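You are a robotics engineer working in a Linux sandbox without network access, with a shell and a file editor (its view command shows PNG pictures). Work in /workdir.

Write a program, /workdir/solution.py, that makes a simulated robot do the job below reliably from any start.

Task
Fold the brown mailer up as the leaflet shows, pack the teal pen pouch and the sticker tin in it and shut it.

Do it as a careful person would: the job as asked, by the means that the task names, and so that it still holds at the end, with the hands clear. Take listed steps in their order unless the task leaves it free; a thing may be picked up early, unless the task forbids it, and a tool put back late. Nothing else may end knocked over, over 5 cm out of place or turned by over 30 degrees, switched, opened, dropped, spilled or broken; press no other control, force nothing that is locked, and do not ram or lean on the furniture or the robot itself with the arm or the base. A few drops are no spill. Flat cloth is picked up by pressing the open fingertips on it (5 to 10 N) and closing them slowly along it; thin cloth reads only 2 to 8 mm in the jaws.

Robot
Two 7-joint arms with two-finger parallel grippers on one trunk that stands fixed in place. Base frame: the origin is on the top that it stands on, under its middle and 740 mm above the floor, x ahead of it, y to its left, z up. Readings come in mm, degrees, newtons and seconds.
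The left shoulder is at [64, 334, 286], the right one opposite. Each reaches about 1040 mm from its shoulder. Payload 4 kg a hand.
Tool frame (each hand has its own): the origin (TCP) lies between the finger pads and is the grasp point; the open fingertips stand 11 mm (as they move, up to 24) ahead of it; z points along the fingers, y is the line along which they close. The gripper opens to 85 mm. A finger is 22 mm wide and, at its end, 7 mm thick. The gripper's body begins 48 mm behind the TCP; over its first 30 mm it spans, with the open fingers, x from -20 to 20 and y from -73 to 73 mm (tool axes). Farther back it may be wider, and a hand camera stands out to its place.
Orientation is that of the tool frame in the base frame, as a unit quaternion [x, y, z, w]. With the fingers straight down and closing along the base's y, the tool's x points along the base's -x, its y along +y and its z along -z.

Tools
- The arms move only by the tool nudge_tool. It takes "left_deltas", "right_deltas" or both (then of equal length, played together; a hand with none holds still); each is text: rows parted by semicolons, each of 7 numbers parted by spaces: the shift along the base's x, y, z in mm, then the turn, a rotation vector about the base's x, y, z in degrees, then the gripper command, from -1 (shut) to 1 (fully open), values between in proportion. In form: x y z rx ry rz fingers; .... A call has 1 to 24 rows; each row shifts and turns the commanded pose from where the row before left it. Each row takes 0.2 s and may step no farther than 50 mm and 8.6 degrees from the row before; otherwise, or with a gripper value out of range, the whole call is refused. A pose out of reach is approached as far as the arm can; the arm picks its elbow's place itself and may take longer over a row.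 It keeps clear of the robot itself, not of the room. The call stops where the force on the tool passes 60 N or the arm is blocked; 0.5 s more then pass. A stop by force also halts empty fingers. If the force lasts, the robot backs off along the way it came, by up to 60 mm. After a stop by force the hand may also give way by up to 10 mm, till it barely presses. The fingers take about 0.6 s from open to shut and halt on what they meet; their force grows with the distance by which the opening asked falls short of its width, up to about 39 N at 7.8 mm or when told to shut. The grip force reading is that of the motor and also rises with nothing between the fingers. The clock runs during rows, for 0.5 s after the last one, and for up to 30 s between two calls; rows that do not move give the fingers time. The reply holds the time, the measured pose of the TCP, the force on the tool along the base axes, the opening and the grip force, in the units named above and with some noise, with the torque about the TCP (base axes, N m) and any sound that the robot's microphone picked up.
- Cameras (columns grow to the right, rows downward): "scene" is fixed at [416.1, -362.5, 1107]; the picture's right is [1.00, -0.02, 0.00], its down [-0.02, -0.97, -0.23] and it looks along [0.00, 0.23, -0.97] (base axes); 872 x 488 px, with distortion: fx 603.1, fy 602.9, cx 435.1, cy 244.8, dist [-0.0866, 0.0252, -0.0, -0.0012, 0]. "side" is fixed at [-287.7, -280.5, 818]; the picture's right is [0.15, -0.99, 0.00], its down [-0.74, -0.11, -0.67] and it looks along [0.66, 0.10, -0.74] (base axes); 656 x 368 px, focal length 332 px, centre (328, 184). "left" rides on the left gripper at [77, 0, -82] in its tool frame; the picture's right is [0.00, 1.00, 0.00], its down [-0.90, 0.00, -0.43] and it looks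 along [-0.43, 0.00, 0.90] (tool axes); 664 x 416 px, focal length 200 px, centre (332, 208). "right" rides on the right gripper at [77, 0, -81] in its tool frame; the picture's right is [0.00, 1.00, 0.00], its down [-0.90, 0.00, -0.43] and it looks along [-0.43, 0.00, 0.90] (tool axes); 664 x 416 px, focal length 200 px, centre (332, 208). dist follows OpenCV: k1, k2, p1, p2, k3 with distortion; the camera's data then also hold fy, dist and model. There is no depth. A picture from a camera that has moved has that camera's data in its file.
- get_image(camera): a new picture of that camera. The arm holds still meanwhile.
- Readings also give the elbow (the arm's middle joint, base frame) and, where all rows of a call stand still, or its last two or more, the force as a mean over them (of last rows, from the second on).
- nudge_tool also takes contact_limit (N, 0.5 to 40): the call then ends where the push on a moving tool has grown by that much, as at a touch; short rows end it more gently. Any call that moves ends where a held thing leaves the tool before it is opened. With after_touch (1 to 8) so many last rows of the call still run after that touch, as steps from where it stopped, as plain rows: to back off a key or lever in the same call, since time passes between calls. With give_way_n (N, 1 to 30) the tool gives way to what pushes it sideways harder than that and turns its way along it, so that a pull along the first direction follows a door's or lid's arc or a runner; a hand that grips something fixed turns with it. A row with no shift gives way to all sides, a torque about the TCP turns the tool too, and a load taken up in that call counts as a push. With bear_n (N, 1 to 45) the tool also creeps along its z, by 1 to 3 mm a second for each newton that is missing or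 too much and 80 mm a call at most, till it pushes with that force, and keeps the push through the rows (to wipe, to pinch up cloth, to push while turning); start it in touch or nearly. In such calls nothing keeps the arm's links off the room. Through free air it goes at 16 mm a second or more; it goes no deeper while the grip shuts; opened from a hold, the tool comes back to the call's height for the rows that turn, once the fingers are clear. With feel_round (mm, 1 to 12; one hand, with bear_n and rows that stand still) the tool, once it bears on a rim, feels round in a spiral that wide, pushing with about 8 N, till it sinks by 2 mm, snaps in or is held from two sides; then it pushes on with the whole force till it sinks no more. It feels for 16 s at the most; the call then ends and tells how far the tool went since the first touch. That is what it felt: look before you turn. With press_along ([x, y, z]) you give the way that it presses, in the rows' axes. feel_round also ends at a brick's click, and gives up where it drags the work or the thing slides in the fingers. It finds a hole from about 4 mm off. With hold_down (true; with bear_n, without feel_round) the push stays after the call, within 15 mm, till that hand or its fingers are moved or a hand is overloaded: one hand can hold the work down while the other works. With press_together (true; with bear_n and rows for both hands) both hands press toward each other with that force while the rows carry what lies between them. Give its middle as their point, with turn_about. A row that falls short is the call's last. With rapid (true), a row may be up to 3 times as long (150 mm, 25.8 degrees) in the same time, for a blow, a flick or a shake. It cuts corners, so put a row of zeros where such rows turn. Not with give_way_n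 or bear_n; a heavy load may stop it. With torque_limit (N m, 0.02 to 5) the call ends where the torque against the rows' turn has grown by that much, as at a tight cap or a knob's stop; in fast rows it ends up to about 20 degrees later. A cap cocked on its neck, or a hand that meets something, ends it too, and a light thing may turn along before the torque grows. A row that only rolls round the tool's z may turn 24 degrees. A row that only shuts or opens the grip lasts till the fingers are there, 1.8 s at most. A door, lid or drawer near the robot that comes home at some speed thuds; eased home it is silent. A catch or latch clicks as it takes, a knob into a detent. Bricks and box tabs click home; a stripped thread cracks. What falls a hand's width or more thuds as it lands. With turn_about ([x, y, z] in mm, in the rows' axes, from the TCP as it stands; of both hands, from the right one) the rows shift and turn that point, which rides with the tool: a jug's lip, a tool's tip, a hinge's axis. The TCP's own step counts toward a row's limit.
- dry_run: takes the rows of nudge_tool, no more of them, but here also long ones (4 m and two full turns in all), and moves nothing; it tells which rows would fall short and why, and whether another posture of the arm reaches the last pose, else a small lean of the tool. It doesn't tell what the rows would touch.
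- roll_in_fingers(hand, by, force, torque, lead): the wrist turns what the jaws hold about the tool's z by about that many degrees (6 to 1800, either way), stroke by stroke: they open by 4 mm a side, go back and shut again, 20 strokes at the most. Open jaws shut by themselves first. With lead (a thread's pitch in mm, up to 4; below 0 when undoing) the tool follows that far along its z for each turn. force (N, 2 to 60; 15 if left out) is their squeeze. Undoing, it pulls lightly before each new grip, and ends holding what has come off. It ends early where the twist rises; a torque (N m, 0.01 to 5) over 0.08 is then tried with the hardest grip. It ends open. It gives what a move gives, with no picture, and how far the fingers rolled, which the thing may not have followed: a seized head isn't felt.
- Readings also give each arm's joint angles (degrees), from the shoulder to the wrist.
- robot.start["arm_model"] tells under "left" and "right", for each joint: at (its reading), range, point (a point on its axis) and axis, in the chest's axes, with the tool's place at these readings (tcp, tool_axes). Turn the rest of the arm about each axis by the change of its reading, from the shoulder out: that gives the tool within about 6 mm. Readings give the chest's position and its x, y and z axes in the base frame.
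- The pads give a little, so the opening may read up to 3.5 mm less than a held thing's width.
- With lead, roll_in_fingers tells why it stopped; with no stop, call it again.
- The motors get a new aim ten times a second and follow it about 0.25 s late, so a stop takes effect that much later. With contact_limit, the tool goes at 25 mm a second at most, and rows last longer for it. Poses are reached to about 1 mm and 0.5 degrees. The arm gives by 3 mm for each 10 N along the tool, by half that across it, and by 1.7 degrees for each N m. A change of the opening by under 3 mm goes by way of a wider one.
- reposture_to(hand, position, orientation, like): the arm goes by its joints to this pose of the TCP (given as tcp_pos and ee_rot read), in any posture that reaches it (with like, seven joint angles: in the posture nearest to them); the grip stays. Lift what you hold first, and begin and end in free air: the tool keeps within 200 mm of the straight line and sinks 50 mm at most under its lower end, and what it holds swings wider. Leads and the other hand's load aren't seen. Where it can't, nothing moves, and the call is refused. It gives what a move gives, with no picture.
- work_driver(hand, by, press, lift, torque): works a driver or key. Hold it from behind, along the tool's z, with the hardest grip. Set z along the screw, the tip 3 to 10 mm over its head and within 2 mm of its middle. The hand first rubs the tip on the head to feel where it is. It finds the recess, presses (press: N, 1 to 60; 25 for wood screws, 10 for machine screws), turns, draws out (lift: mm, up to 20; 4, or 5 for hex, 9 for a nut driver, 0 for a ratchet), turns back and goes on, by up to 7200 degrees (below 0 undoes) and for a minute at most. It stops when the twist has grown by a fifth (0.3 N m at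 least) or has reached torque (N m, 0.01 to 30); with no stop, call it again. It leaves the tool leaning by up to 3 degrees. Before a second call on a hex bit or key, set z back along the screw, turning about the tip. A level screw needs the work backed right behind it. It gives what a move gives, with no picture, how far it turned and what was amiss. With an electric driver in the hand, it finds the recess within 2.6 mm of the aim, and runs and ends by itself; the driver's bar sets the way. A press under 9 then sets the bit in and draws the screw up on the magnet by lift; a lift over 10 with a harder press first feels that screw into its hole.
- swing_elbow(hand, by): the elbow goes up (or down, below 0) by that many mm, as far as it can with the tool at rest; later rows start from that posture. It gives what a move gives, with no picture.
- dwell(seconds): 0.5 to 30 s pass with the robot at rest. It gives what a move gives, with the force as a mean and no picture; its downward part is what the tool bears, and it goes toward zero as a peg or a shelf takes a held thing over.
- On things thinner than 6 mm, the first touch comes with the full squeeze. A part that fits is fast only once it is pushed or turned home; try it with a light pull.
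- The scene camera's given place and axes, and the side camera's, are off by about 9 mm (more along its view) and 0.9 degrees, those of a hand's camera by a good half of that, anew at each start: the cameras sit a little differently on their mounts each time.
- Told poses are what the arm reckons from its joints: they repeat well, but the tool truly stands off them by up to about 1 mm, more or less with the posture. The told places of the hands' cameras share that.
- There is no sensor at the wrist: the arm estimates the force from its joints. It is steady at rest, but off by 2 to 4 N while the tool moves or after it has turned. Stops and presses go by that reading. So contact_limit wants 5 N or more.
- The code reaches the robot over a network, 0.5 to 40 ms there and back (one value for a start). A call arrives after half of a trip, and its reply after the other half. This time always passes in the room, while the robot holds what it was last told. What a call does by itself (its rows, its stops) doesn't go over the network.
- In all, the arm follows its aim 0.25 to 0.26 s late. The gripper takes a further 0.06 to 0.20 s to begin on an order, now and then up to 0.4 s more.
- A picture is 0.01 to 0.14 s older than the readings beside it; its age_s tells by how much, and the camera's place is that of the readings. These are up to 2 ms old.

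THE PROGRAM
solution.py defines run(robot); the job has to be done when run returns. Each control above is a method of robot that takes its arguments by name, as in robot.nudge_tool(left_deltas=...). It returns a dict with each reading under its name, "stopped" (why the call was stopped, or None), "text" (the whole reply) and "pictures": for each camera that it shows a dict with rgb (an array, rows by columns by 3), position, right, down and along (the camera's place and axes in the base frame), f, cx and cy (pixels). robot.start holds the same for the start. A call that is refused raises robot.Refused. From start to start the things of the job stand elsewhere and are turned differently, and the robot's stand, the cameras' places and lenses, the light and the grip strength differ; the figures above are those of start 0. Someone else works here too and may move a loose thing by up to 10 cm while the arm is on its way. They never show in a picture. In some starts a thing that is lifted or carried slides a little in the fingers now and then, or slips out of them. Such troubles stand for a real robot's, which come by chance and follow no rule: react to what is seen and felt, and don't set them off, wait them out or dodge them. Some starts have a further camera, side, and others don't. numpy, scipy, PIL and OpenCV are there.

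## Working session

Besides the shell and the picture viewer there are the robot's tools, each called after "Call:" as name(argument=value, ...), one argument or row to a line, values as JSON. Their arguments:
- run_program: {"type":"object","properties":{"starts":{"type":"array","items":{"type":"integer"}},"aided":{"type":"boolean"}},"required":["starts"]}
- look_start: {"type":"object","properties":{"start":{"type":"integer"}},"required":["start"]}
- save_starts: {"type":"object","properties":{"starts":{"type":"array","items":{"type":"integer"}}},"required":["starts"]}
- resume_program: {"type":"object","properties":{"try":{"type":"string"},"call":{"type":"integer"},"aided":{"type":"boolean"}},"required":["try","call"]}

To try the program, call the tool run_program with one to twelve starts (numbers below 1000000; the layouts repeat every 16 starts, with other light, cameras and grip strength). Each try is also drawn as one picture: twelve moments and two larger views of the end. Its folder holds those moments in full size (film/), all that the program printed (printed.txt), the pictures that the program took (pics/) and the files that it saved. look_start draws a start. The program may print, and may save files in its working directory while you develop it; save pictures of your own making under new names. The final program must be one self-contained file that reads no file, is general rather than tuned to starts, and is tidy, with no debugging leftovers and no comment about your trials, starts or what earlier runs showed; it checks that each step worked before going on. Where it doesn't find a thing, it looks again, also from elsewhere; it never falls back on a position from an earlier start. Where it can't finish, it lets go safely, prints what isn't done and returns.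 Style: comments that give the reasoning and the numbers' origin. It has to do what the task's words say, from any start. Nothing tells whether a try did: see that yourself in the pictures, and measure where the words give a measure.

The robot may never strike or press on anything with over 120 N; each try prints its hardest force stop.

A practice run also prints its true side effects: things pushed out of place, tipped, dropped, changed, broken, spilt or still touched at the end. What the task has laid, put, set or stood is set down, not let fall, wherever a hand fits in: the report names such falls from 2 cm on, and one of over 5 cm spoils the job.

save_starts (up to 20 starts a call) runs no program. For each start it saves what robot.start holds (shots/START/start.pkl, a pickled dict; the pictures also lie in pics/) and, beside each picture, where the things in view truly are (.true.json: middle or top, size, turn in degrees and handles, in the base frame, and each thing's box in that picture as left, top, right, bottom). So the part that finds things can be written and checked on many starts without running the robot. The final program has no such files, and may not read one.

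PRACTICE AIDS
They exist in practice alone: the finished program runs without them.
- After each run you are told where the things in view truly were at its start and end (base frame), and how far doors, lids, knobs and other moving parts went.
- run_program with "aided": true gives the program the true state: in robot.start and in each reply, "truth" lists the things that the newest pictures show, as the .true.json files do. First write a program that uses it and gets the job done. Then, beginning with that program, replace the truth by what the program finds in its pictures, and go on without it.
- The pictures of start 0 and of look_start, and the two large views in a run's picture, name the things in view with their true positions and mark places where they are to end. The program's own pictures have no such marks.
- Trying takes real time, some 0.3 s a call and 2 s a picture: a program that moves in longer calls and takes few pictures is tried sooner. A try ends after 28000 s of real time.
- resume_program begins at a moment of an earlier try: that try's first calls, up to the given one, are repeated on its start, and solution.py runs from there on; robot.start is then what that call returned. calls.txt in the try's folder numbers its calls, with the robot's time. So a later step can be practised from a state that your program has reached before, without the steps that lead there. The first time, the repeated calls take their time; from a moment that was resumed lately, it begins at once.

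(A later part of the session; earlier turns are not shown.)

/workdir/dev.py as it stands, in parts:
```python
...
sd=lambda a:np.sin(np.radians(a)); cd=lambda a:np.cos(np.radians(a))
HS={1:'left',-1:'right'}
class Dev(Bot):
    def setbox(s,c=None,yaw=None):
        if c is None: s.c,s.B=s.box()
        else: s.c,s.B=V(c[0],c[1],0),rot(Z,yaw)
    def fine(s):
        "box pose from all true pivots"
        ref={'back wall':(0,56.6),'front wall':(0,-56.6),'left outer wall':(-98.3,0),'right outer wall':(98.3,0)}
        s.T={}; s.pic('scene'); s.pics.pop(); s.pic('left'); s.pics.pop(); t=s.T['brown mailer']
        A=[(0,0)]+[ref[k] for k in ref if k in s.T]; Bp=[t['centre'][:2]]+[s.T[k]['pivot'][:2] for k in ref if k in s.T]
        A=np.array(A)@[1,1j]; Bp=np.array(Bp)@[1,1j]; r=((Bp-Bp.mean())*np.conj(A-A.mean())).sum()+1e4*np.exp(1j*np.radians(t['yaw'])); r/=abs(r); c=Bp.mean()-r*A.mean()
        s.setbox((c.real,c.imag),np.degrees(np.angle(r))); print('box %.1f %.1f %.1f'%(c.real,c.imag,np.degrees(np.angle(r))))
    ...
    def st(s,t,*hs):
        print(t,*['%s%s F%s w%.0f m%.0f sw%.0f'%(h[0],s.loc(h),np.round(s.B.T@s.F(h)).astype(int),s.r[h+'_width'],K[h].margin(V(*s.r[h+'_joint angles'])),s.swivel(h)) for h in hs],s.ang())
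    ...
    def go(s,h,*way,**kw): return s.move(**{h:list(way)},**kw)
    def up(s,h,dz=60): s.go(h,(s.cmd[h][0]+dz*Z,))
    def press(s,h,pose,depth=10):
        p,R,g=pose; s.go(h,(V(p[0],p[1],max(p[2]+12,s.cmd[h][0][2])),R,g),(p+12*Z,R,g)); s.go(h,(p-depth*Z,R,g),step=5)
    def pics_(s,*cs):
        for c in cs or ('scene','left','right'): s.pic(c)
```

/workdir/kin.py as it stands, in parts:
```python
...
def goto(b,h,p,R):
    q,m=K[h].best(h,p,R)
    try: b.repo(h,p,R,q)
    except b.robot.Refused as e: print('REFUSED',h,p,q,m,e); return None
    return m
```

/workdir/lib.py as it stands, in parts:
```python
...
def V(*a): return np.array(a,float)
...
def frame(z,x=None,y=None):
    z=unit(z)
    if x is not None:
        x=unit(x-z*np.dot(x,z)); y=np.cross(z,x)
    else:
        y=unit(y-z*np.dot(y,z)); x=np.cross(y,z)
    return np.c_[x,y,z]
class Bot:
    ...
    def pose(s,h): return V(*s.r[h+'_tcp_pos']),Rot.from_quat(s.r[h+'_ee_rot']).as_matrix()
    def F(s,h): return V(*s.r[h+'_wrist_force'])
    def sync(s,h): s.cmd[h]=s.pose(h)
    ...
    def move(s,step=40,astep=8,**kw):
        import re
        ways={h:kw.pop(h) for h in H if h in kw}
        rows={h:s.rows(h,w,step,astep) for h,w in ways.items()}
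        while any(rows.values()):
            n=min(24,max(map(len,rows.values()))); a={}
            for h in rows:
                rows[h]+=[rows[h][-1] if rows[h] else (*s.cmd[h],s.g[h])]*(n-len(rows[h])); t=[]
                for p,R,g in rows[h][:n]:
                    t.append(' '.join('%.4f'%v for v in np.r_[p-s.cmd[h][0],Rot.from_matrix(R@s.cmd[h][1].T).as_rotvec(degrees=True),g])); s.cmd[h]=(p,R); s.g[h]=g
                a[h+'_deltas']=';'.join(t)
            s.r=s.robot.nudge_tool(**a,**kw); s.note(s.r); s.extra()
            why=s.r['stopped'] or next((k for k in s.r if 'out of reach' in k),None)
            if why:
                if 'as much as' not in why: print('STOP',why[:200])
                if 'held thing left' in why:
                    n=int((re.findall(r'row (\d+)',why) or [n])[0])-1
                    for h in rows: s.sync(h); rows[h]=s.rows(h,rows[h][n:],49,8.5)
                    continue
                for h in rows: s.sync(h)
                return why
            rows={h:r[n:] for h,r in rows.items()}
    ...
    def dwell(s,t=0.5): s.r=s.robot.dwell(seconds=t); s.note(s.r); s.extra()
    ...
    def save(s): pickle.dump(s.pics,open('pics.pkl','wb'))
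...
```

View /workdir/v/m.png

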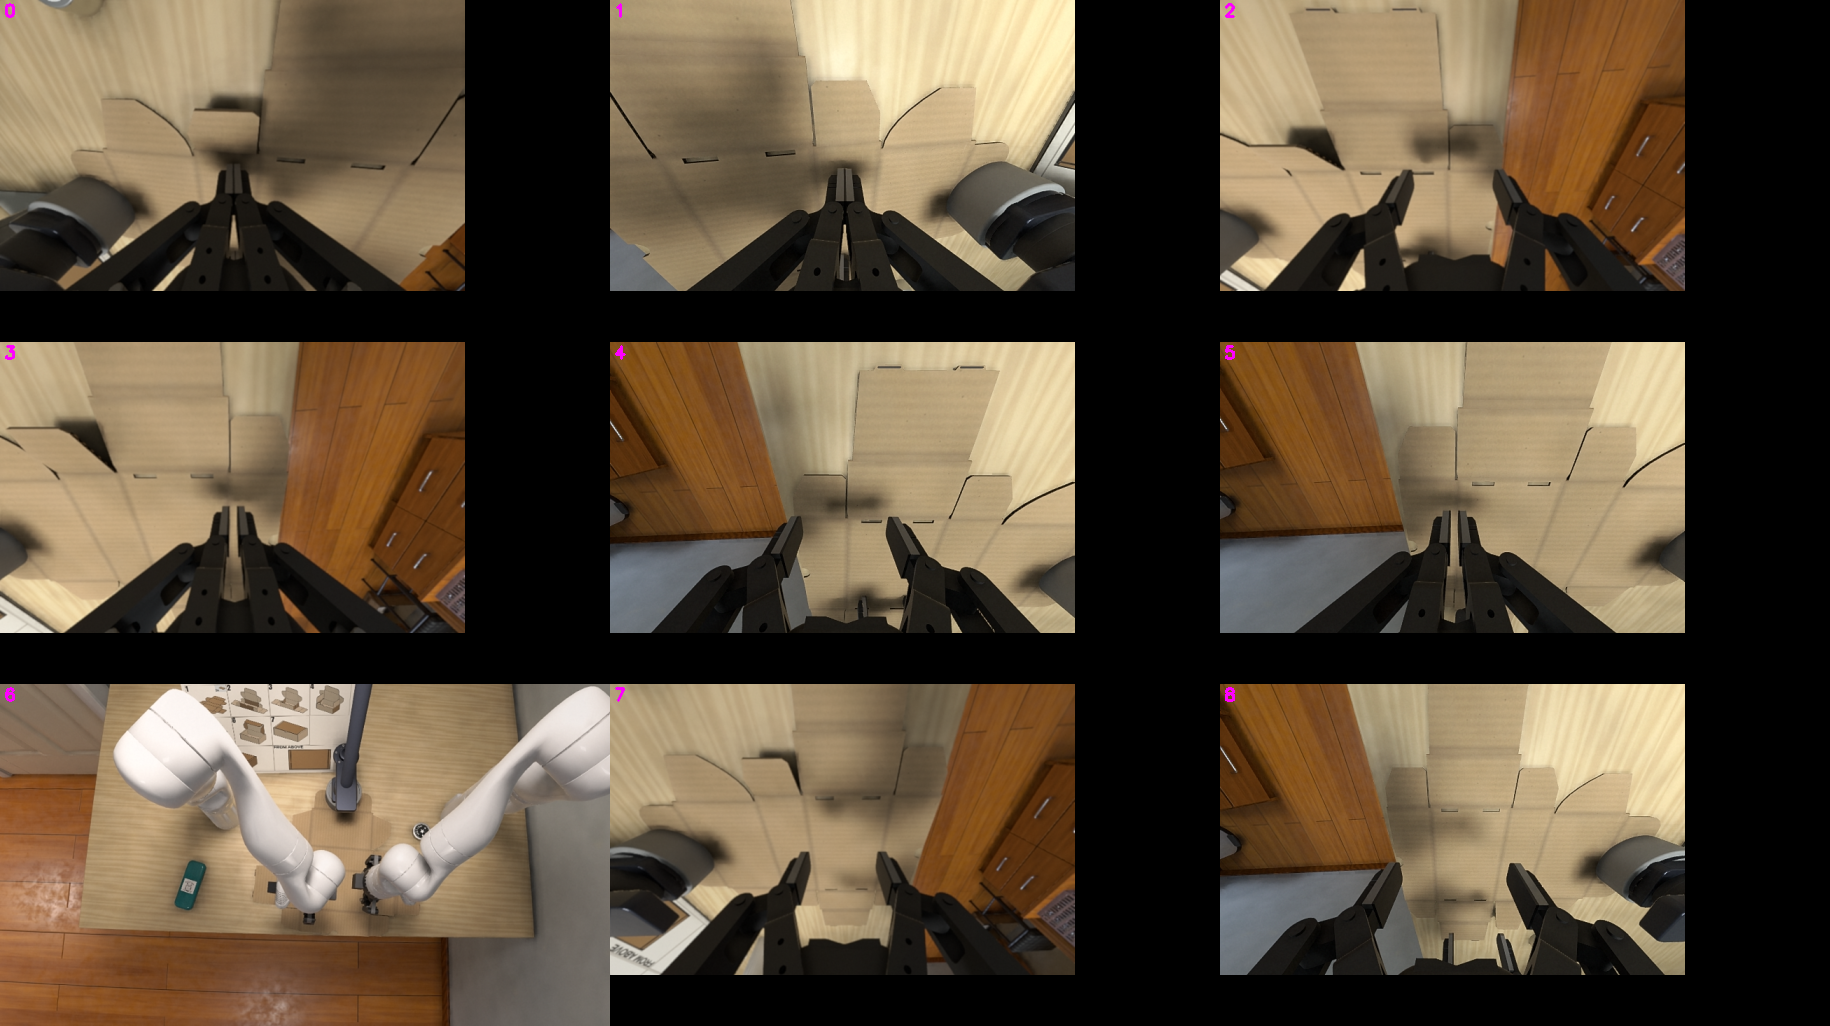

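```bash
cd /workdir
python3 - <<'E'
s=open('lib.py').read()
s=s.replace("""                for h in rows: s.sync(h)
                return why""","""                for h in H: s.sync(h)
                return why""")
s=s.replace("""                    for h in rows: s.sync(h); rows""","""                    for h in H: s.sync(h)
                    for h in rows: rows""")
s=s.replace("""        rows={h:s.rows(h,w,step,astep) for""","""        for h in ways:
            if s.pose(h)[0][2]>95 and np.linalg.norm(s.F(h))<7 and np.linalg.norm(s.pose(h)[0]-s.cmd[h][0])>1.2: s.sync(h)
        rows={h:s.rows(h,w,step,astep) for""")
open('lib.py','w').write(s)
E
cat > steps.py <<'E'
from dev import *
def home(b):
    for s,h in HS.items(): goto(b,h,V(380,s*200,200),frame(-Z,x=V(1,s,0)))
own=lambda s:-90+s*90
def drag(b,c=(330,10),yaw=97):
    b.fine(); f=lambda z:{h:[b.P(s*120,-30,z,cam=-90+s*45,lv=-8)] for s,h in HS.items()}
    b.move(**f(20)); b.move(**f(0),step=5)
    b.setbox(c,yaw); b.move(**f(0),step=100,astep=1); b.st('drag','left','right'); b.move(**f(90))
def back_ear(b,s):
    A,B=HS[s],HS[-s]; P=b.P
    k=dict(lv=-8,off=(-11,0,0),cam=own(s)); r=48; kb=dict(lv=-10,cam=own(-s))
    b.move(**{A:[P(s*152,80,80,**k)],B:[P(-s*60,80,80,**kb)]})
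    b.press(B,P(-s*60,80,4,**kb),9)
    b.go(A,P(s*152,82,12,**k),P(s*152,82,0,**k)); b.go(A,P(s*(95+r),82,0,**k),step=3); b.st('push',A)
    b.go(A,*[P(s*(95+r*cd(a)+3*sd(a)),82,r*sd(a),**k) for a in range(6,61,6)],P(s*108,82,38,**k),P(s*94.5,82,33,**k)); b.st('up',A)
    b.go(A,P(s*105,82,40,**k),P(s*110,82,80,**k)); b.up(B,80); b.st('rel')
def front_wall(b,s=1):
    A,B=HS[s],HS[-s]; P=b.P
    b.go(A,P(s*150,-60,90),P(s*30,-140,90))
    b.go(B,P(-s*10,40,90,lv=5,w=85)); b.press(B,P(-s*10,40,3,lv=5,w=85),9)
    k=dict(off=(-11,0,0)); r=58; u=s*26
    b.go(A,P(u,-124,12,**k),P(u,-124,-1,**k)); b.go(A,P(u,-56.6-r,-1.5,**k),step=3); b.st('push',A,B)
    b.go(A,*[P(u,-56.6-r*cd(a)-3*sd(a),-1.5+r*sd(a),lv=-a*0.5,**k) for a in range(5,51,5)],P(u,-85,42,lv=-25,**k),P(u,-68,45,lv=-25,**k),step=8); b.st('arc',A)
    b.go(A,*[P(u,-56.6-50*cd(a)-1.5*sd(a),1.5+50*sd(a)-1.5*cd(a),lv=-25,**k) for a in (90,100,110,120,130,140,145)],step=8); b.st('over',A)
    b.dwell(20)
    b.go(A,P(u,-50,55,lv=-25,**k),P(u,-90,70,lv=-25,**k),step=15); b.st('rel')
    b.up(B,90); b.go(A,P(s*120,-100,100))
def front_ears(b):
    P=b.P; f=lambda *L:{h:[P(s*u,v,z,cam=own(s)) for u,v,z in L] for s,h in HS.items()}
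    for s,h in HS.items():
        B=HS[-s]; kb=dict(lu=-s*5,cam=own(-s),w=60); Q=lambda u,v,z:P(s*u,v,z,cam=own(s))
        b.move(**{h:[Q(130,-85,100)],B:[P(-s*50,0,90,**kb)]}); b.press(B,P(-s*50,0,4,**kb),6)
        b.go(h,Q(130,-85,30)); b.go(h,Q(130,-55,30),Q(122,-35,30),Q(105.5,-27,30),step=10); b.st('ear',h)
        b.go(h,Q(120,-27,30),Q(120,-27,100)); b.up(B,90); b.st('rel')
def back_wall(b,s=1):
    A,B=HS[s],HS[-s]; P=b.P; kb=dict(lu=-s*5,lv=-15,cam=own(-s),w=0)
    k=dict(cam=own(s),lv=-12)
    b.move(**{A:[P(s*95,135,90,**k)],B:[P(-s*20,-5,90,lv=-15,lu=0,w=85)]}); b.press(B,P(-s*20,-5,5,lv=-15,w=85),10)
    b.go(A,P(s*95,135,25,**k)); b.st('down',A,B)
    for a in range(0,91,10):
        r,e=66,26
        b.go(A,P(s*95,56.6+r*cd(a)-e*sd(a),1.5+(r-7*sd(a))*sd(a)+e*cd(a),cam=own(s),lv=-12-max(0,a-50)*0.7),step=6); b.st(a,A)
    b.pics_()
E
cat > solution.py <<'E'
import sys; sys.path.insert(0,'/workdir')
from steps import *
def run(robot):
    b=Dev(robot); home(b); drag(b); b.fine(); back_ear(b,1); back_ear(b,-1); b.fine(); front_wall(b); b.fine(); front_ears(b); b.fine(); b.dwell(); print('CLOCK',b.r['clock']); back_wall(b); b.save()
E
```

```text
(no output)
```

Call:
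run_program(
  starts=[4],
  aided=true,
)

```text
start 4: the program ran to its end; ended at 138 s after 78 calls; force stops 0; side effects: order box is still touched; picture: runs/014_start4/film.png
truly, at the start (base frame, mm): brown mailer middle [227.0, -31.0, 2.0], turned 73.0 degrees; teal pen pouch middle [267.0, -419.0, 11.0], turned 74.0 degrees; brown mailer inside top [223.0, -30.0, 3.0], turned 73.0 degrees; sticker tin middle [101.0, 224.0, 9.0], turned -22.0 degrees; brown mailer right front ear middle [345.0, 58.0, 2.0], turned to -0.0 degrees (shut 90.0, open 0.0); brown mailer right wall top middle [275.0, 127.0, 2.0], turned to 0.0 degrees (shut 90.0, open 0.0); brown mailer right inner wall middle [285.0, 159.0, 2.0], turned to 0.0 degrees (shut 90.0, open 0.0); brown mailer right outer wall middle [265.0, 93.0, 2.0], turned to -0.0 degrees (shut 90.0, open 0.0); brown mailer front wall middle [311.0, -57.0, 2.0], turned to 0.0 degrees (shut 90.0, open 0.0); brown mailer left front ear middle [275.0, -171.0, 2.0], turned to -0.0 degrees (shut 90.0, open 0.0); brown mailer right back ear middle [179.0, 109.0, 2.0], turned to 0.0 degrees (shut 90.0, open 0.0); brown mailer left inner wall middle [170.0, -222.0, 2.0], turned to 0.0 degrees (shut 90.0, open 0.0); brown mailer left wall top middle [179.0, -189.0, 2.0], turned to 0.0 degrees (shut 90.0, open 0.0); brown mailer left outer wall middle [190.0, -156.0, 2.0], turned to -0.0 degrees (shut 90.0, open 0.0)
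truly, at the end (base frame, mm): brown mailer middle [305.0, -2.0, 2.0], turned 90.0 degrees; teal pen pouch middle [267.0, -419.0, 11.0], turned 74.0 degrees; brown mailer inside top [301.0, -2.0, 3.0], turned 90.0 degrees; sticker tin middle [101.0, 224.0, 9.0], turned -22.0 degrees; brown mailer front wall middle [367.0, -1.0, 32.0], turned to 80.6 degrees (shut 90.0, open 0.0); brown mailer right front ear middle [349.0, 111.0, 34.0], turned to 44.3 degrees (shut 90.0, open 0.0); brown mailer right outer wall middle [305.0, 128.0, 2.0], turned to 0.1 degrees (shut 90.0, open 0.0); brown mailer right back ear middle [218.0, 111.0, 19.0], turned to 44.1 degrees (shut 90.0, open 0.0); brown mailer back wall middle [217.0, -2.0, 2.0], turned to 0.0 degrees (shut 90.0, open 0.0); brown mailer left front ear middle [350.0, -114.0, 34.0], turned to 44.7 degrees (shut 90.0, open 0.0); brown mailer right wall top middle [305.0, 163.0, 2.0], turned to 0.4 degrees (shut 90.0, open 0.0); brown mailer left outer wall middle [306.0, -132.0, 2.0], turned to 0.1 degrees (shut 90.0, open 0.0); brown mailer right inner wall middle [305.0, 197.0, 2.0], turned to -0.0 degrees (shut 90.0, open 0.0); brown mailer left back ear middle [219.0, -115.0, 19.0], turned to 44.8 degrees (shut 90.0, open 0.0); brown mailer left wall top middle [306.0, -166.0, 2.0], turned to 0.7 degrees (shut 90.0, open 0.0); brown mailer right lid wing middle [130.0, 108.0, 2.0], turned to 0.5 degrees (shut 90.0, open 0.0)
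truly, parts that move: brown mailer right front ear turns from 90 (shut) to 0 (open) degrees: -0 at the start, -9.8 to 92.3 on the way, 44.3 at the end; brown mailer right wall top turns from 90 (shut) to 0 (open) degrees: 0 at the start, 0 to 0.4 on the way, 0.4 at the end; brown mailer right inner wall turns from 90 (shut) to 0 (open) degrees: 0 at the start, 0 to 0 on the way, -0 at the end; brown mailer right outer wall turns from 90 (shut) to 0 (open) degrees: -0 at the start, -0.1 to 0.7 on the way, 0.1 at the end; brown mailer front wall turns from 90 (shut) to 0 (open) degrees: 0 at the start, 0 to 139.7 on the way, 80.6 at the end; brown mailer left front ear turns from 90 (shut) to 0 (open) degrees: -0 at the start, -9.8 to 92.4 on the way, 44.7 at the end; brown mailer right back ear turns from 90 (shut) to 0 (open) degrees: 0 at the start, 0 to 91.8 on the way, 44.1 at the end; brown mailer left inner wall turns from 90 (shut) to 0 (open) degrees: 0 at the start, 0 to 0 on the way, -0 at the end
box 227.2 -31.1 73.0
drag l[118.1 -29.9   4.2] F[ 0  1 11] w0 m27 sw6 r[-119.8  -28.2    3.7] F[1 5 9] w0 m35 sw-8 306,-3,2 y90 t0 
box 306.2 -2.6 89.6
push l[157.6  82.6   0.9] F[14 -4  6] w0 m7 sw3 
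up l[105.8  82.5  32.5] F[ 5 -2  0] w0 m14 sw2 rbe=92 306,-2,2 y90 t0 
rel rbe=44
push r[-158.4   82.5    0.6] F[-12  -3   5] w0 m6 sw-3 306,-3,2 y90 t0 
up r[-105.6   81.9   32.3] F[-1 -3 -1] w0 m13 sw-2 lbe=93 306,-2,2 y90 t0 
rel lbe=45
box 305.6 -2.3 89.8
push l[  25.9 -131.4    0.4] F[  3 -12  -1] w0 m47 sw12 r[-9.6 39.4  3.4] F[-2  1 23] w86 m23 sw-6 
arc l[ 26.8 -82.7  40.9] F[  5 -10  -1] w0 m49 sw22 bw=4 fw=64 305,-2,5 y90 t4 
over l[ 25.9 -31.4  30.3] F[ 5 -9  7] w0 m54 sw22 bw=0 fw=138 rfe=-6 lfe=-6 305,-2,2 y90 t0 
rel fw=83 rfe=-1 lfe=-1
box 305.2 -2.0 90.0
ear l[105.7 -26.3  30.4] F[ 6 -3  0] w0 m22 sw-0 rfe=92
STOP stopped in row 3 (right hand): the held thing left the tool; the commanded pose is now the measured one
rel rfe=44 fw=81
ear r[-106.   -26.6   30.3] F[ 0 -2 -2] w0 m21 sw1 lfe=92
STOP stopped in row 3 (left hand): the held thing left the tool; the commanded pose is now the measured one
rel lfe=45
box 305.2 -2.0 90.0
CLOCK 121.5
down l[ 94.7 134.5  25.2] F[ 3 -1  1] w0 m11 sw4 r[-19.7  -5.    5.2] F[-3  2 23] w86 m40 sw-16 
0 l[ 94.1 122.4  27.1] F[4 0 0] w0 m13 sw4 
10 l[ 94.8 117.2  38.1] F[ 4 -1  0] w0 m14 sw4 
20 l[ 94.5 109.8  48.6] F[ 3 -1  1] w0 m15 sw3 
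30 l[ 94.9 100.7  56. ] F[ 4 -1  0] w0 m16 sw3 
40 l[94.7 90.1 61. ] F[ 4 -1 -1] w0 m18 sw2 
50 l[95.1 78.6 64.6] F[4 0 0] w0 m20 sw2 
60 l[94.8 66.9 66.5] F[ 3 -1  0] w0 m26 sw3 
70 l[94.6 55.  66.7] F[ 4 -1  3] w0 m33 sw4 
80 l[94.8 42.5 64. ] F[ 4 -1  1] w0 m40 sw4 
90 l[94.9 31.1 60.8] F[4 1 2] w0 m46 sw5
```

```bash
cd /workdir; ./pr; python3 viz.py all 3 0.7
```

```text
(no output)
```

View /workdir/v/m.png

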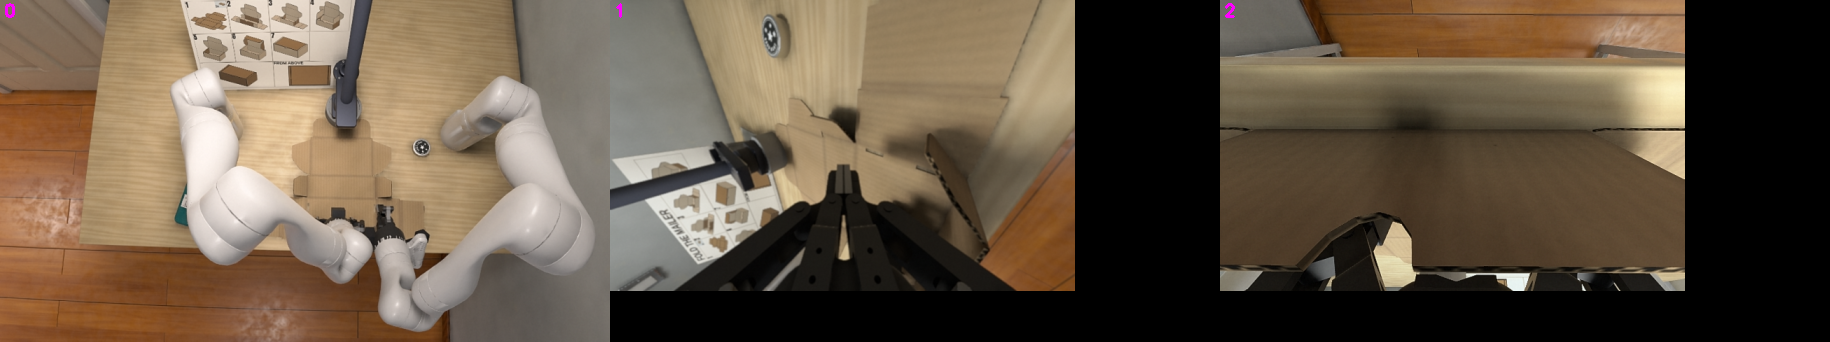

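```bash
cd /workdir; ls; cat lib.py
```

```text
__pycache__
dev.py
kin.py
lib.py
pics
pr
runs
shots
solution.py
start0
steps.py
t1.py
v
viz.py
import numpy as np, pickle, time
from scipy.spatial.transform import Rotation as Rot
np.set_printoptions(precision=1,suppress=True,linewidth=170)
H=('left','right')
def V(*a): return np.array(a,float)
def unit(v): v=np.asarray(v,float); return v/np.linalg.norm(v)
def rot(ax,deg): return Rot.from_rotvec(unit(ax)*np.radians(deg)).as_matrix()
X,Y,Z=np.eye(3)
def frame(z,x=None,y=None):
    z=unit(z)
    if x is not None:
        x=unit(x-z*np.dot(x,z)); y=np.cross(z,x)
    else:
        y=unit(y-z*np.dot(y,z)); x=np.cross(y,z)
    return np.c_[x,y,z]
class Bot:
    def __init__(s,robot):
        s.robot=robot; s.r=dict(robot.start); s.pics=[]
        if 'left_tcp_pos' not in s.r: s.r=robot.dwell(seconds=0.5)
        s.g={h:(-1 if s.r[h+'_grip_force']>10 else np.clip(s.r[h+'_width']/42.5-1,-1,1)) for h in H}
        s.cmd={h:s.pose(h) for h in H}; s.T={}; s.note(robot.start)
    def note(s,r):
        for t in r.get('truth',[]): s.T[t['name'].replace('brown mailer ','')]=t
    def pose(s,h): return V(*s.r[h+'_tcp_pos']),Rot.from_quat(s.r[h+'_ee_rot']).as_matrix()
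    def F(s,h): return V(*s.r[h+'_wrist_force'])
    def sync(s,h): s.cmd[h]=s.pose(h)
    def rows(s,h,way,step,astep):
        p,R=s.cmd[h]; out=[]; g=s.g[h]
        for w in way:
            q=p if w[0] is None else np.asarray(w[0],float); S=R if len(w)<2 or w[1] is None else w[1]
            g=g if len(w)<3 else w[2]
            rv=Rot.from_matrix(S@R.T).as_rotvec(degrees=True)
            n=int(max(1,np.ceil(np.linalg.norm(q-p)/step),np.ceil(np.linalg.norm(rv)/astep)))
            out+=[(p+(q-p)*i/n,Rot.from_rotvec(rv*i/n,degrees=True).as_matrix()@R,g) for i in range(1,n+1)]; p,R=q,S
        return out
    def move(s,step=40,astep=8,**kw):
        import re
        ways={h:kw.pop(h) for h in H if h in kw}
        for h in ways:
            if s.pose(h)[0][2]>95 and np.linalg.norm(s.F(h))<7 and np.linalg.norm(s.pose(h)[0]-s.cmd[h][0])>1.2: s.sync(h)
        rows={h:s.rows(h,w,step,astep) for h,w in ways.items()}
        while any(rows.values()):
            n=min(24,max(map(len,rows.values()))); a={}
            for h in rows:
                rows[h]+=[rows[h][-1] if rows[h] else (*s.cmd[h],s.g[h])]*(n-len(rows[h])); t=[]
                for p,R,g in rows[h][:n]:
                    t.append(' '.join('%.4f'%v for v in np.r_[p-s.cmd[h][0],Rot.from_matrix(R@s.cmd[h][1].T).as_rotvec(degrees=True),g])); s.cmd[h]=(p,R); s.g[h]=g
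                a[h+'_deltas']=';'.join(t)
            s.r=s.robot.nudge_tool(**a,**kw); s.note(s.r); s.extra()
            why=s.r['stopped'] or next((k for k in s.r if 'out of reach' in k),None)
            if why:
                if 'as much as' not in why: print('STOP',why[:200])
                if 'held thing left' in why:
                    n=int((re.findall(r'row (\d+)',why) or [n])[0])-1
                    for h in H: s.sync(h)
                    for h in rows: rows[h]=s.rows(h,rows[h][n:],49,8.5)
                    continue
                for h in H: s.sync(h)
                return why
            rows={h:r[n:] for h,r in rows.items()}
    def extra(s):
        for k,v in s.r.items():
            if not(k in('stopped','text','clock','truth','pictures') or k.startswith(('left_','right_','chest')) or 'joints allow' in k or 'so far' in k or k.startswith('stopped')): print('   >>',k,':',v)
    def dwell(s,t=0.5): s.r=s.robot.dwell(seconds=t); s.note(s.r); s.extra()
    def repo(s,h,p,R,like=None):
        kw={} if like is None else dict(like=[float(v) for v in like])
        s.r=s.robot.reposture_to(hand=h,position=[float(v) for v in p],orientation=[float(v) for v in Rot.from_matrix(R).as_quat()],**kw); s.cmd[h]=(V(*p),R); s.extra()
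    def pic(s,c):
        r=s.robot.get_image(camera=c); s.note(r); p=r['pictures'][c]; p['name']=c; p['tools']={h:s.pose(h) for h in H}; p['width']={h:s.r[h+'_width'] for h in H}; p['truth']=r.get('truth'); s.pics.append(p); return p
    def save(s): pickle.dump(s.pics,open('pics.pkl','wb'))
    def box(s):
        t=s.T['brown mailer']; return V(t['centre'][0],t['centre'][1],0),rot(Z,t['yaw'])
    def ang(s):
        t=s.T['brown mailer']
        return str(t['centre'])+' y%g t%g '%(t['yaw'],t['tilt'])+' '.join('%s=%g'%(''.join(w[0] for w in n.split()),t['now']) for n,t in s.T.items() if 'now' in t and abs(t['now'])>0.4)
```

```bash
cd /workdir; cat kin.py dev.py steps.py; cat solution.py; cat viz.py; cat pr
```

```text
from lib import *
def rodr(a,t):
    K=np.array([[0,-a[2],a[1]],[a[2],0,-a[0]],[-a[1],a[0],0]]); return np.eye(3)+np.sin(t)*K+(1-np.cos(t))*K@K
class Kin:
    def __init__(s,m,chest=V(0,0,285.8)):
        s.q0=V(*m['at']); s.lim=np.array(m['range']); s.pt=np.array(m['point'])+chest; s.ax=np.array([unit(a) for a in m['axis']])
        s.tcp=V(*m['tcp'])+chest; s.R0=Rot.from_matrix(np.array(m['tool_axes']).T).as_matrix()
    def fk(s,q):
        R=np.eye(3); t=np.zeros(3); P=[];A=[]
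        for i in range(7):
            P.append(R@s.pt[i]+t); A.append(R@s.ax[i])
            S=rodr(s.ax[i],np.radians(q[i]-s.q0[i])); t=t+R@(s.pt[i]-S@s.pt[i]); R=R@S
        return R@s.tcp+t,R@s.R0,np.array(P),np.array(A)
    def ik(s,p,R,q,it=60,gain=0.3):
        q=np.array(q,float); mid=s.lim.mean(1); half=np.ptp(s.lim,axis=1)/2
        for k in range(it):
            t,S,P,A=s.fk(q)
            e=np.r_[(p-t)/300,Rot.from_matrix(R@S.T).as_rotvec()]
            J=np.r_[np.cross(A,t-P).T/300,A.T]
            Ji=J.T@np.linalg.inv(J@J.T+1e-3*np.eye(6))
            g=-((q-mid)/half)**7*gain*(k<it-4)
            d=Ji@e+g-Ji@(J@g); d*=min(1,0.3/max(1e-9,abs(d).max()))
            q=np.clip(q+np.degrees(d),s.lim[:,0],s.lim[:,1])
        t,S,P,A=s.fk(q)
        err=np.linalg.norm(p-t)+np.degrees(Rot.from_matrix(R@S.T).magnitude())
        return q,err
    def margin(s,q): return np.minimum(q-s.lim[:,0],s.lim[:,1]-q).min()
    def seed(s,h,p):
        a=np.degrees(np.arctan2(*(p-s.pt[0])[1::-1])); return V(-a if h=='left' else a,20,0,90,0,70,0)
    def best(s,h,p,R):
        out=[]
        for q7 in (-120,0,120):
            q=s.seed(h,p); q[6]=q7; q,e=s.ik(p,R,q); out.append((s.margin(q)-100*(e>1),tuple(q)))
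        m,q=max(out); return V(*q),m
M=pickle.load(open('/workdir/shots/0/start.pkl','rb'))['arm_model']
K={h:Kin(M[h]) for h in H}
def goto(b,h,p,R):
    q,m=K[h].best(h,p,R)
    try: b.repo(h,p,R,q)
    except b.robot.Refused as e: print('REFUSED',h,p,q,m,e); return None
    return m
from kin import *
def tipz(w): return 24-57.15*(0.9954-np.sqrt(1-((w/2-5.5)/57.15)**2))
sd=lambda a:np.sin(np.radians(a)); cd=lambda a:np.cos(np.radians(a))
HS={1:'left',-1:'right'}
class Dev(Bot):
    def setbox(s,c=None,yaw=None):
        if c is None: s.c,s.B=s.box()
        else: s.c,s.B=V(c[0],c[1],0),rot(Z,yaw)
    def fine(s):
        "box pose from all true pivots"
        ref={'back wall':(0,56.6),'front wall':(0,-56.6),'left outer wall':(-98.3,0),'right outer wall':(98.3,0)}
        s.T={}; s.pic('scene'); s.pics.pop(); s.pic('left'); s.pics.pop(); t=s.T['brown mailer']
        A=[(0,0)]+[ref[k] for k in ref if k in s.T]; Bp=[t['centre'][:2]]+[s.T[k]['pivot'][:2] for k in ref if k in s.T]
        A=np.array(A)@[1,1j]; Bp=np.array(Bp)@[1,1j]; r=((Bp-Bp.mean())*np.conj(A-A.mean())).sum()+1e4*np.exp(1j*np.radians(t['yaw'])); r/=abs(r); c=Bp.mean()-r*A.mean()
        s.setbox((c.real,c.imag),np.degrees(np.angle(r))); print('box %.1f %.1f %.1f'%(c.real,c.imag,np.degrees(np.angle(r))))
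    def P(s,u,v,z,lu=0,lv=0,cam=-90,w=0,off=(0,0,0)):
        "tip centre (+off in tool axes) at u,v,z; leaning lu toward +u, lv toward +v; camera toward angle cam in box"
        R=s.B@rot(X,-lv)@rot(Y,lu)@frame(-Z,x=V(cd(cam),sd(cam),0))
        return (s.c+s.B@V(u,v,z)-R@(V(0,0,tipz(w))+V(*off)),R,w/42.5-1)
    def loc(s,h):
        p,R=s.pose(h); return s.B.T@(p+R@V(0,0,tipz(min(85,s.r[h+'_width'])))-s.c)
    def swivel(s,h):
        t,R,P,A=K[h].fk(s.r[h+'_joint angles']); d=unit(P[5]-P[1]); e=P[3]-P[1]; n=unit(np.cross(Z,d)); return np.degrees(np.arctan2(e@n,e@np.cross(d,n)))
    def st(s,t,*hs):
        print(t,*['%s%s F%s w%.0f m%.0f sw%.0f'%(h[0],s.loc(h),np.round(s.B.T@s.F(h)).astype(int),s.r[h+'_width'],K[h].margin(V(*s.r[h+'_joint angles'])),s.swivel(h)) for h in hs],s.ang())
    def ang(s):
        t=s.T['brown mailer']; old=getattr(s,'old',{}); new={n:t['now'] for n,t in s.T.items() if 'now' in t}; out=[]
        nm=lambda n:''.join(w[0] for w in n.split()) if ' ' in n else n
        for n,a in new.items():
            if abs(a-old.get(n,0))>1.4: out.append('%s=%.0f'%(nm(n),a)); old[n]=a
        k='%g,%g,%g y%g t%g '%(*t['centre'],t['yaw'],t['tilt'])
        if old.get('b')!=k: out.append(k); old['b']=k
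        s.old=old; return ' '.join(out)
    def go(s,h,*way,**kw): return s.move(**{h:list(way)},**kw)
    def up(s,h,dz=60): s.go(h,(s.cmd[h][0]+dz*Z,))
    def press(s,h,pose,depth=10):
        p,R,g=pose; s.go(h,(V(p[0],p[1],max(p[2]+12,s.cmd[h][0][2])),R,g),(p+12*Z,R,g)); s.go(h,(p-depth*Z,R,g),step=5)
    def pics_(s,*cs):
        for c in cs or ('scene','left','right'): s.pic(c)
from dev import *
def home(b):
    for s,h in HS.items(): goto(b,h,V(380,s*200,200),frame(-Z,x=V(1,s,0)))
own=lambda s:-90+s*90
def drag(b,c=(330,10),yaw=97):
    b.fine(); f=lambda z:{h:[b.P(s*120,-30,z,cam=-90+s*45,lv=-8)] for s,h in HS.items()}
    b.move(**f(20)); b.move(**f(0),step=5)
    b.setbox(c,yaw); b.move(**f(0),step=100,astep=1); b.st('drag','left','right'); b.move(**f(90))
def back_ear(b,s):
    A,B=HS[s],HS[-s]; P=b.P
    k=dict(lv=-8,off=(-11,0,0),cam=own(s)); r=48; kb=dict(lv=-10,cam=own(-s))
    b.move(**{A:[P(s*152,80,80,**k)],B:[P(-s*60,80,80,**kb)]})
    b.press(B,P(-s*60,80,4,**kb),9)
    b.go(A,P(s*152,82,12,**k),P(s*152,82,0,**k)); b.go(A,P(s*(95+r),82,0,**k),step=3); b.st('push',A)
    b.go(A,*[P(s*(95+r*cd(a)+3*sd(a)),82,r*sd(a),**k) for a in range(6,61,6)],P(s*108,82,38,**k),P(s*94.5,82,33,**k)); b.st('up',A)
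    b.go(A,P(s*105,82,40,**k),P(s*110,82,80,**k)); b.up(B,80); b.st('rel')
def front_wall(b,s=1):
    A,B=HS[s],HS[-s]; P=b.P
    b.go(A,P(s*150,-60,90),P(s*30,-140,90))
    b.go(B,P(-s*10,40,90,lv=5,w=85)); b.press(B,P(-s*10,40,3,lv=5,w=85),9)
    k=dict(off=(-11,0,0)); r=58; u=s*26
    b.go(A,P(u,-124,12,**k),P(u,-124,-1,**k)); b.go(A,P(u,-56.6-r,-1.5,**k),step=3); b.st('push',A,B)
    b.go(A,*[P(u,-56.6-r*cd(a)-3*sd(a),-1.5+r*sd(a),lv=-a*0.5,**k) for a in range(5,51,5)],P(u,-85,42,lv=-25,**k),P(u,-68,45,lv=-25,**k),step=8); b.st('arc',A)
    b.go(A,*[P(u,-56.6-50*cd(a)-1.5*sd(a),1.5+50*sd(a)-1.5*cd(a),lv=-25,**k) for a in (90,100,110,120,130,140,145)],step=8); b.st('over',A)
    b.dwell(20)
    b.go(A,P(u,-50,55,lv=-25,**k),P(u,-90,70,lv=-25,**k),step=15); b.st('rel')
    b.up(B,90); b.go(A,P(s*120,-100,100))
def front_ears(b):
    P=b.P; f=lambda *L:{h:[P(s*u,v,z,cam=own(s)) for u,v,z in L] for s,h in HS.items()}
    for s,h in HS.items():
        B=HS[-s]; kb=dict(lu=-s*5,cam=own(-s),w=60); Q=lambda u,v,z:P(s*u,v,z,cam=own(s))
        b.move(**{h:[Q(130,-85,100)],B:[P(-s*50,0,90,**kb)]}); b.press(B,P(-s*50,0,4,**kb),6)
        b.go(h,Q(130,-85,30)); b.go(h,Q(130,-55,30),Q(122,-35,30),Q(105.5,-27,30),step=10); b.st('ear',h)
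        b.go(h,Q(120,-27,30),Q(120,-27,100)); b.up(B,90); b.st('rel')
def back_wall(b,s=1):
    A,B=HS[s],HS[-s]; P=b.P; kb=dict(lu=-s*5,lv=-15,cam=own(-s),w=0)
    k=dict(cam=own(s),lv=-12)
    b.move(**{A:[P(s*95,135,90,**k)],B:[P(-s*20,-5,90,lv=-15,lu=0,w=85)]}); b.press(B,P(-s*20,-5,5,lv=-15,w=85),10)
    b.go(A,P(s*95,135,25,**k)); b.st('down',A,B)
    for a in range(0,91,10):
        r,e=66,26
        b.go(A,P(s*95,56.6+r*cd(a)-e*sd(a),1.5+(r-7*sd(a))*sd(a)+e*cd(a),cam=own(s),lv=-12-max(0,a-50)*0.7),step=6); b.st(a,A)
    b.pics_()
import sys; sys.path.insert(0,'/workdir')
from steps import *
def run(robot):
    b=Dev(robot); home(b); drag(b); b.fine(); back_ear(b,1); back_ear(b,-1); b.fine(); front_wall(b); b.fine(); front_ears(b); b.fine(); b.dwell(); print('CLOCK',b.r['clock']); back_wall(b); b.save()
import sys,glob,pickle,cv2,numpy as np
def last(): return sorted(glob.glob('/workdir/runs/*'),key=lambda s:int(s.split('/')[-1].split('_')[0]))[-1]
def load(d=None): return pickle.load(open((d or last())+'/pics.pkl','rb'))
def mont(ims,cols=3,scale=1,out='/workdir/v/m.png',labels=None):
    ims=[cv2.resize(i,None,fx=scale,fy=scale,interpolation=cv2.INTER_AREA if scale<1 else cv2.INTER_CUBIC) for i in ims]
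    h=max(i.shape[0] for i in ims); w=max(i.shape[1] for i in ims); n=len(ims)
    M=np.zeros((h*((n+cols-1)//cols),w*cols,3),np.uint8)
    for k,i in enumerate(ims):
        i=np.ascontiguousarray(i if i.ndim==3 else np.dstack([i]*3)); cv2.putText(i,str(labels[k] if labels else k),(4,16),0,0.55,(255,0,255),2)
        M[h*(k//cols):h*(k//cols)+i.shape[0],w*(k%cols):w*(k%cols)+i.shape[1]]=i
    cv2.imwrite(out,M[...,::-1])
def proj(p,P):
    d=np.asarray(P)-p['position']; z=d@p['along']; x=d@p['right']/z; y=d@p['down']/z
    if 'dist' in p:
        k1,k2,p1,p2,k3=p['dist']; r=x*x+y*y; f=1+k1*r+k2*r*r+k3*r**3
        x,y=x*f+2*p1*x*y+p2*(r+2*x*x),y*f+p1*(r+2*y*y)+2*p2*x*y
    return np.stack([p['f']*x+p['cx'],p.get('fy',p['f'])*y+p['cy']],-1)
if __name__=='__main__':
    P=load(); idx=eval(sys.argv[1]) if len(sys.argv)>1 and sys.argv[1]!='all' else range(len(P)); idx=list(idx)
    mont([P[i]['rgb'] for i in idx],int(sys.argv[2]) if len(sys.argv)>2 else 3,float(sys.argv[3]) if len(sys.argv)>3 else 0.7,labels=idx)
#!/bin/bash
d=$(ls -d /workdir/runs/* | sort -V | tail -1); n=$(wc -c < $d/printed.txt); if [ $n -gt 2500 ]; then head -c $((n-2400)) $d/printed.txt | cut -c1-260; fi
```

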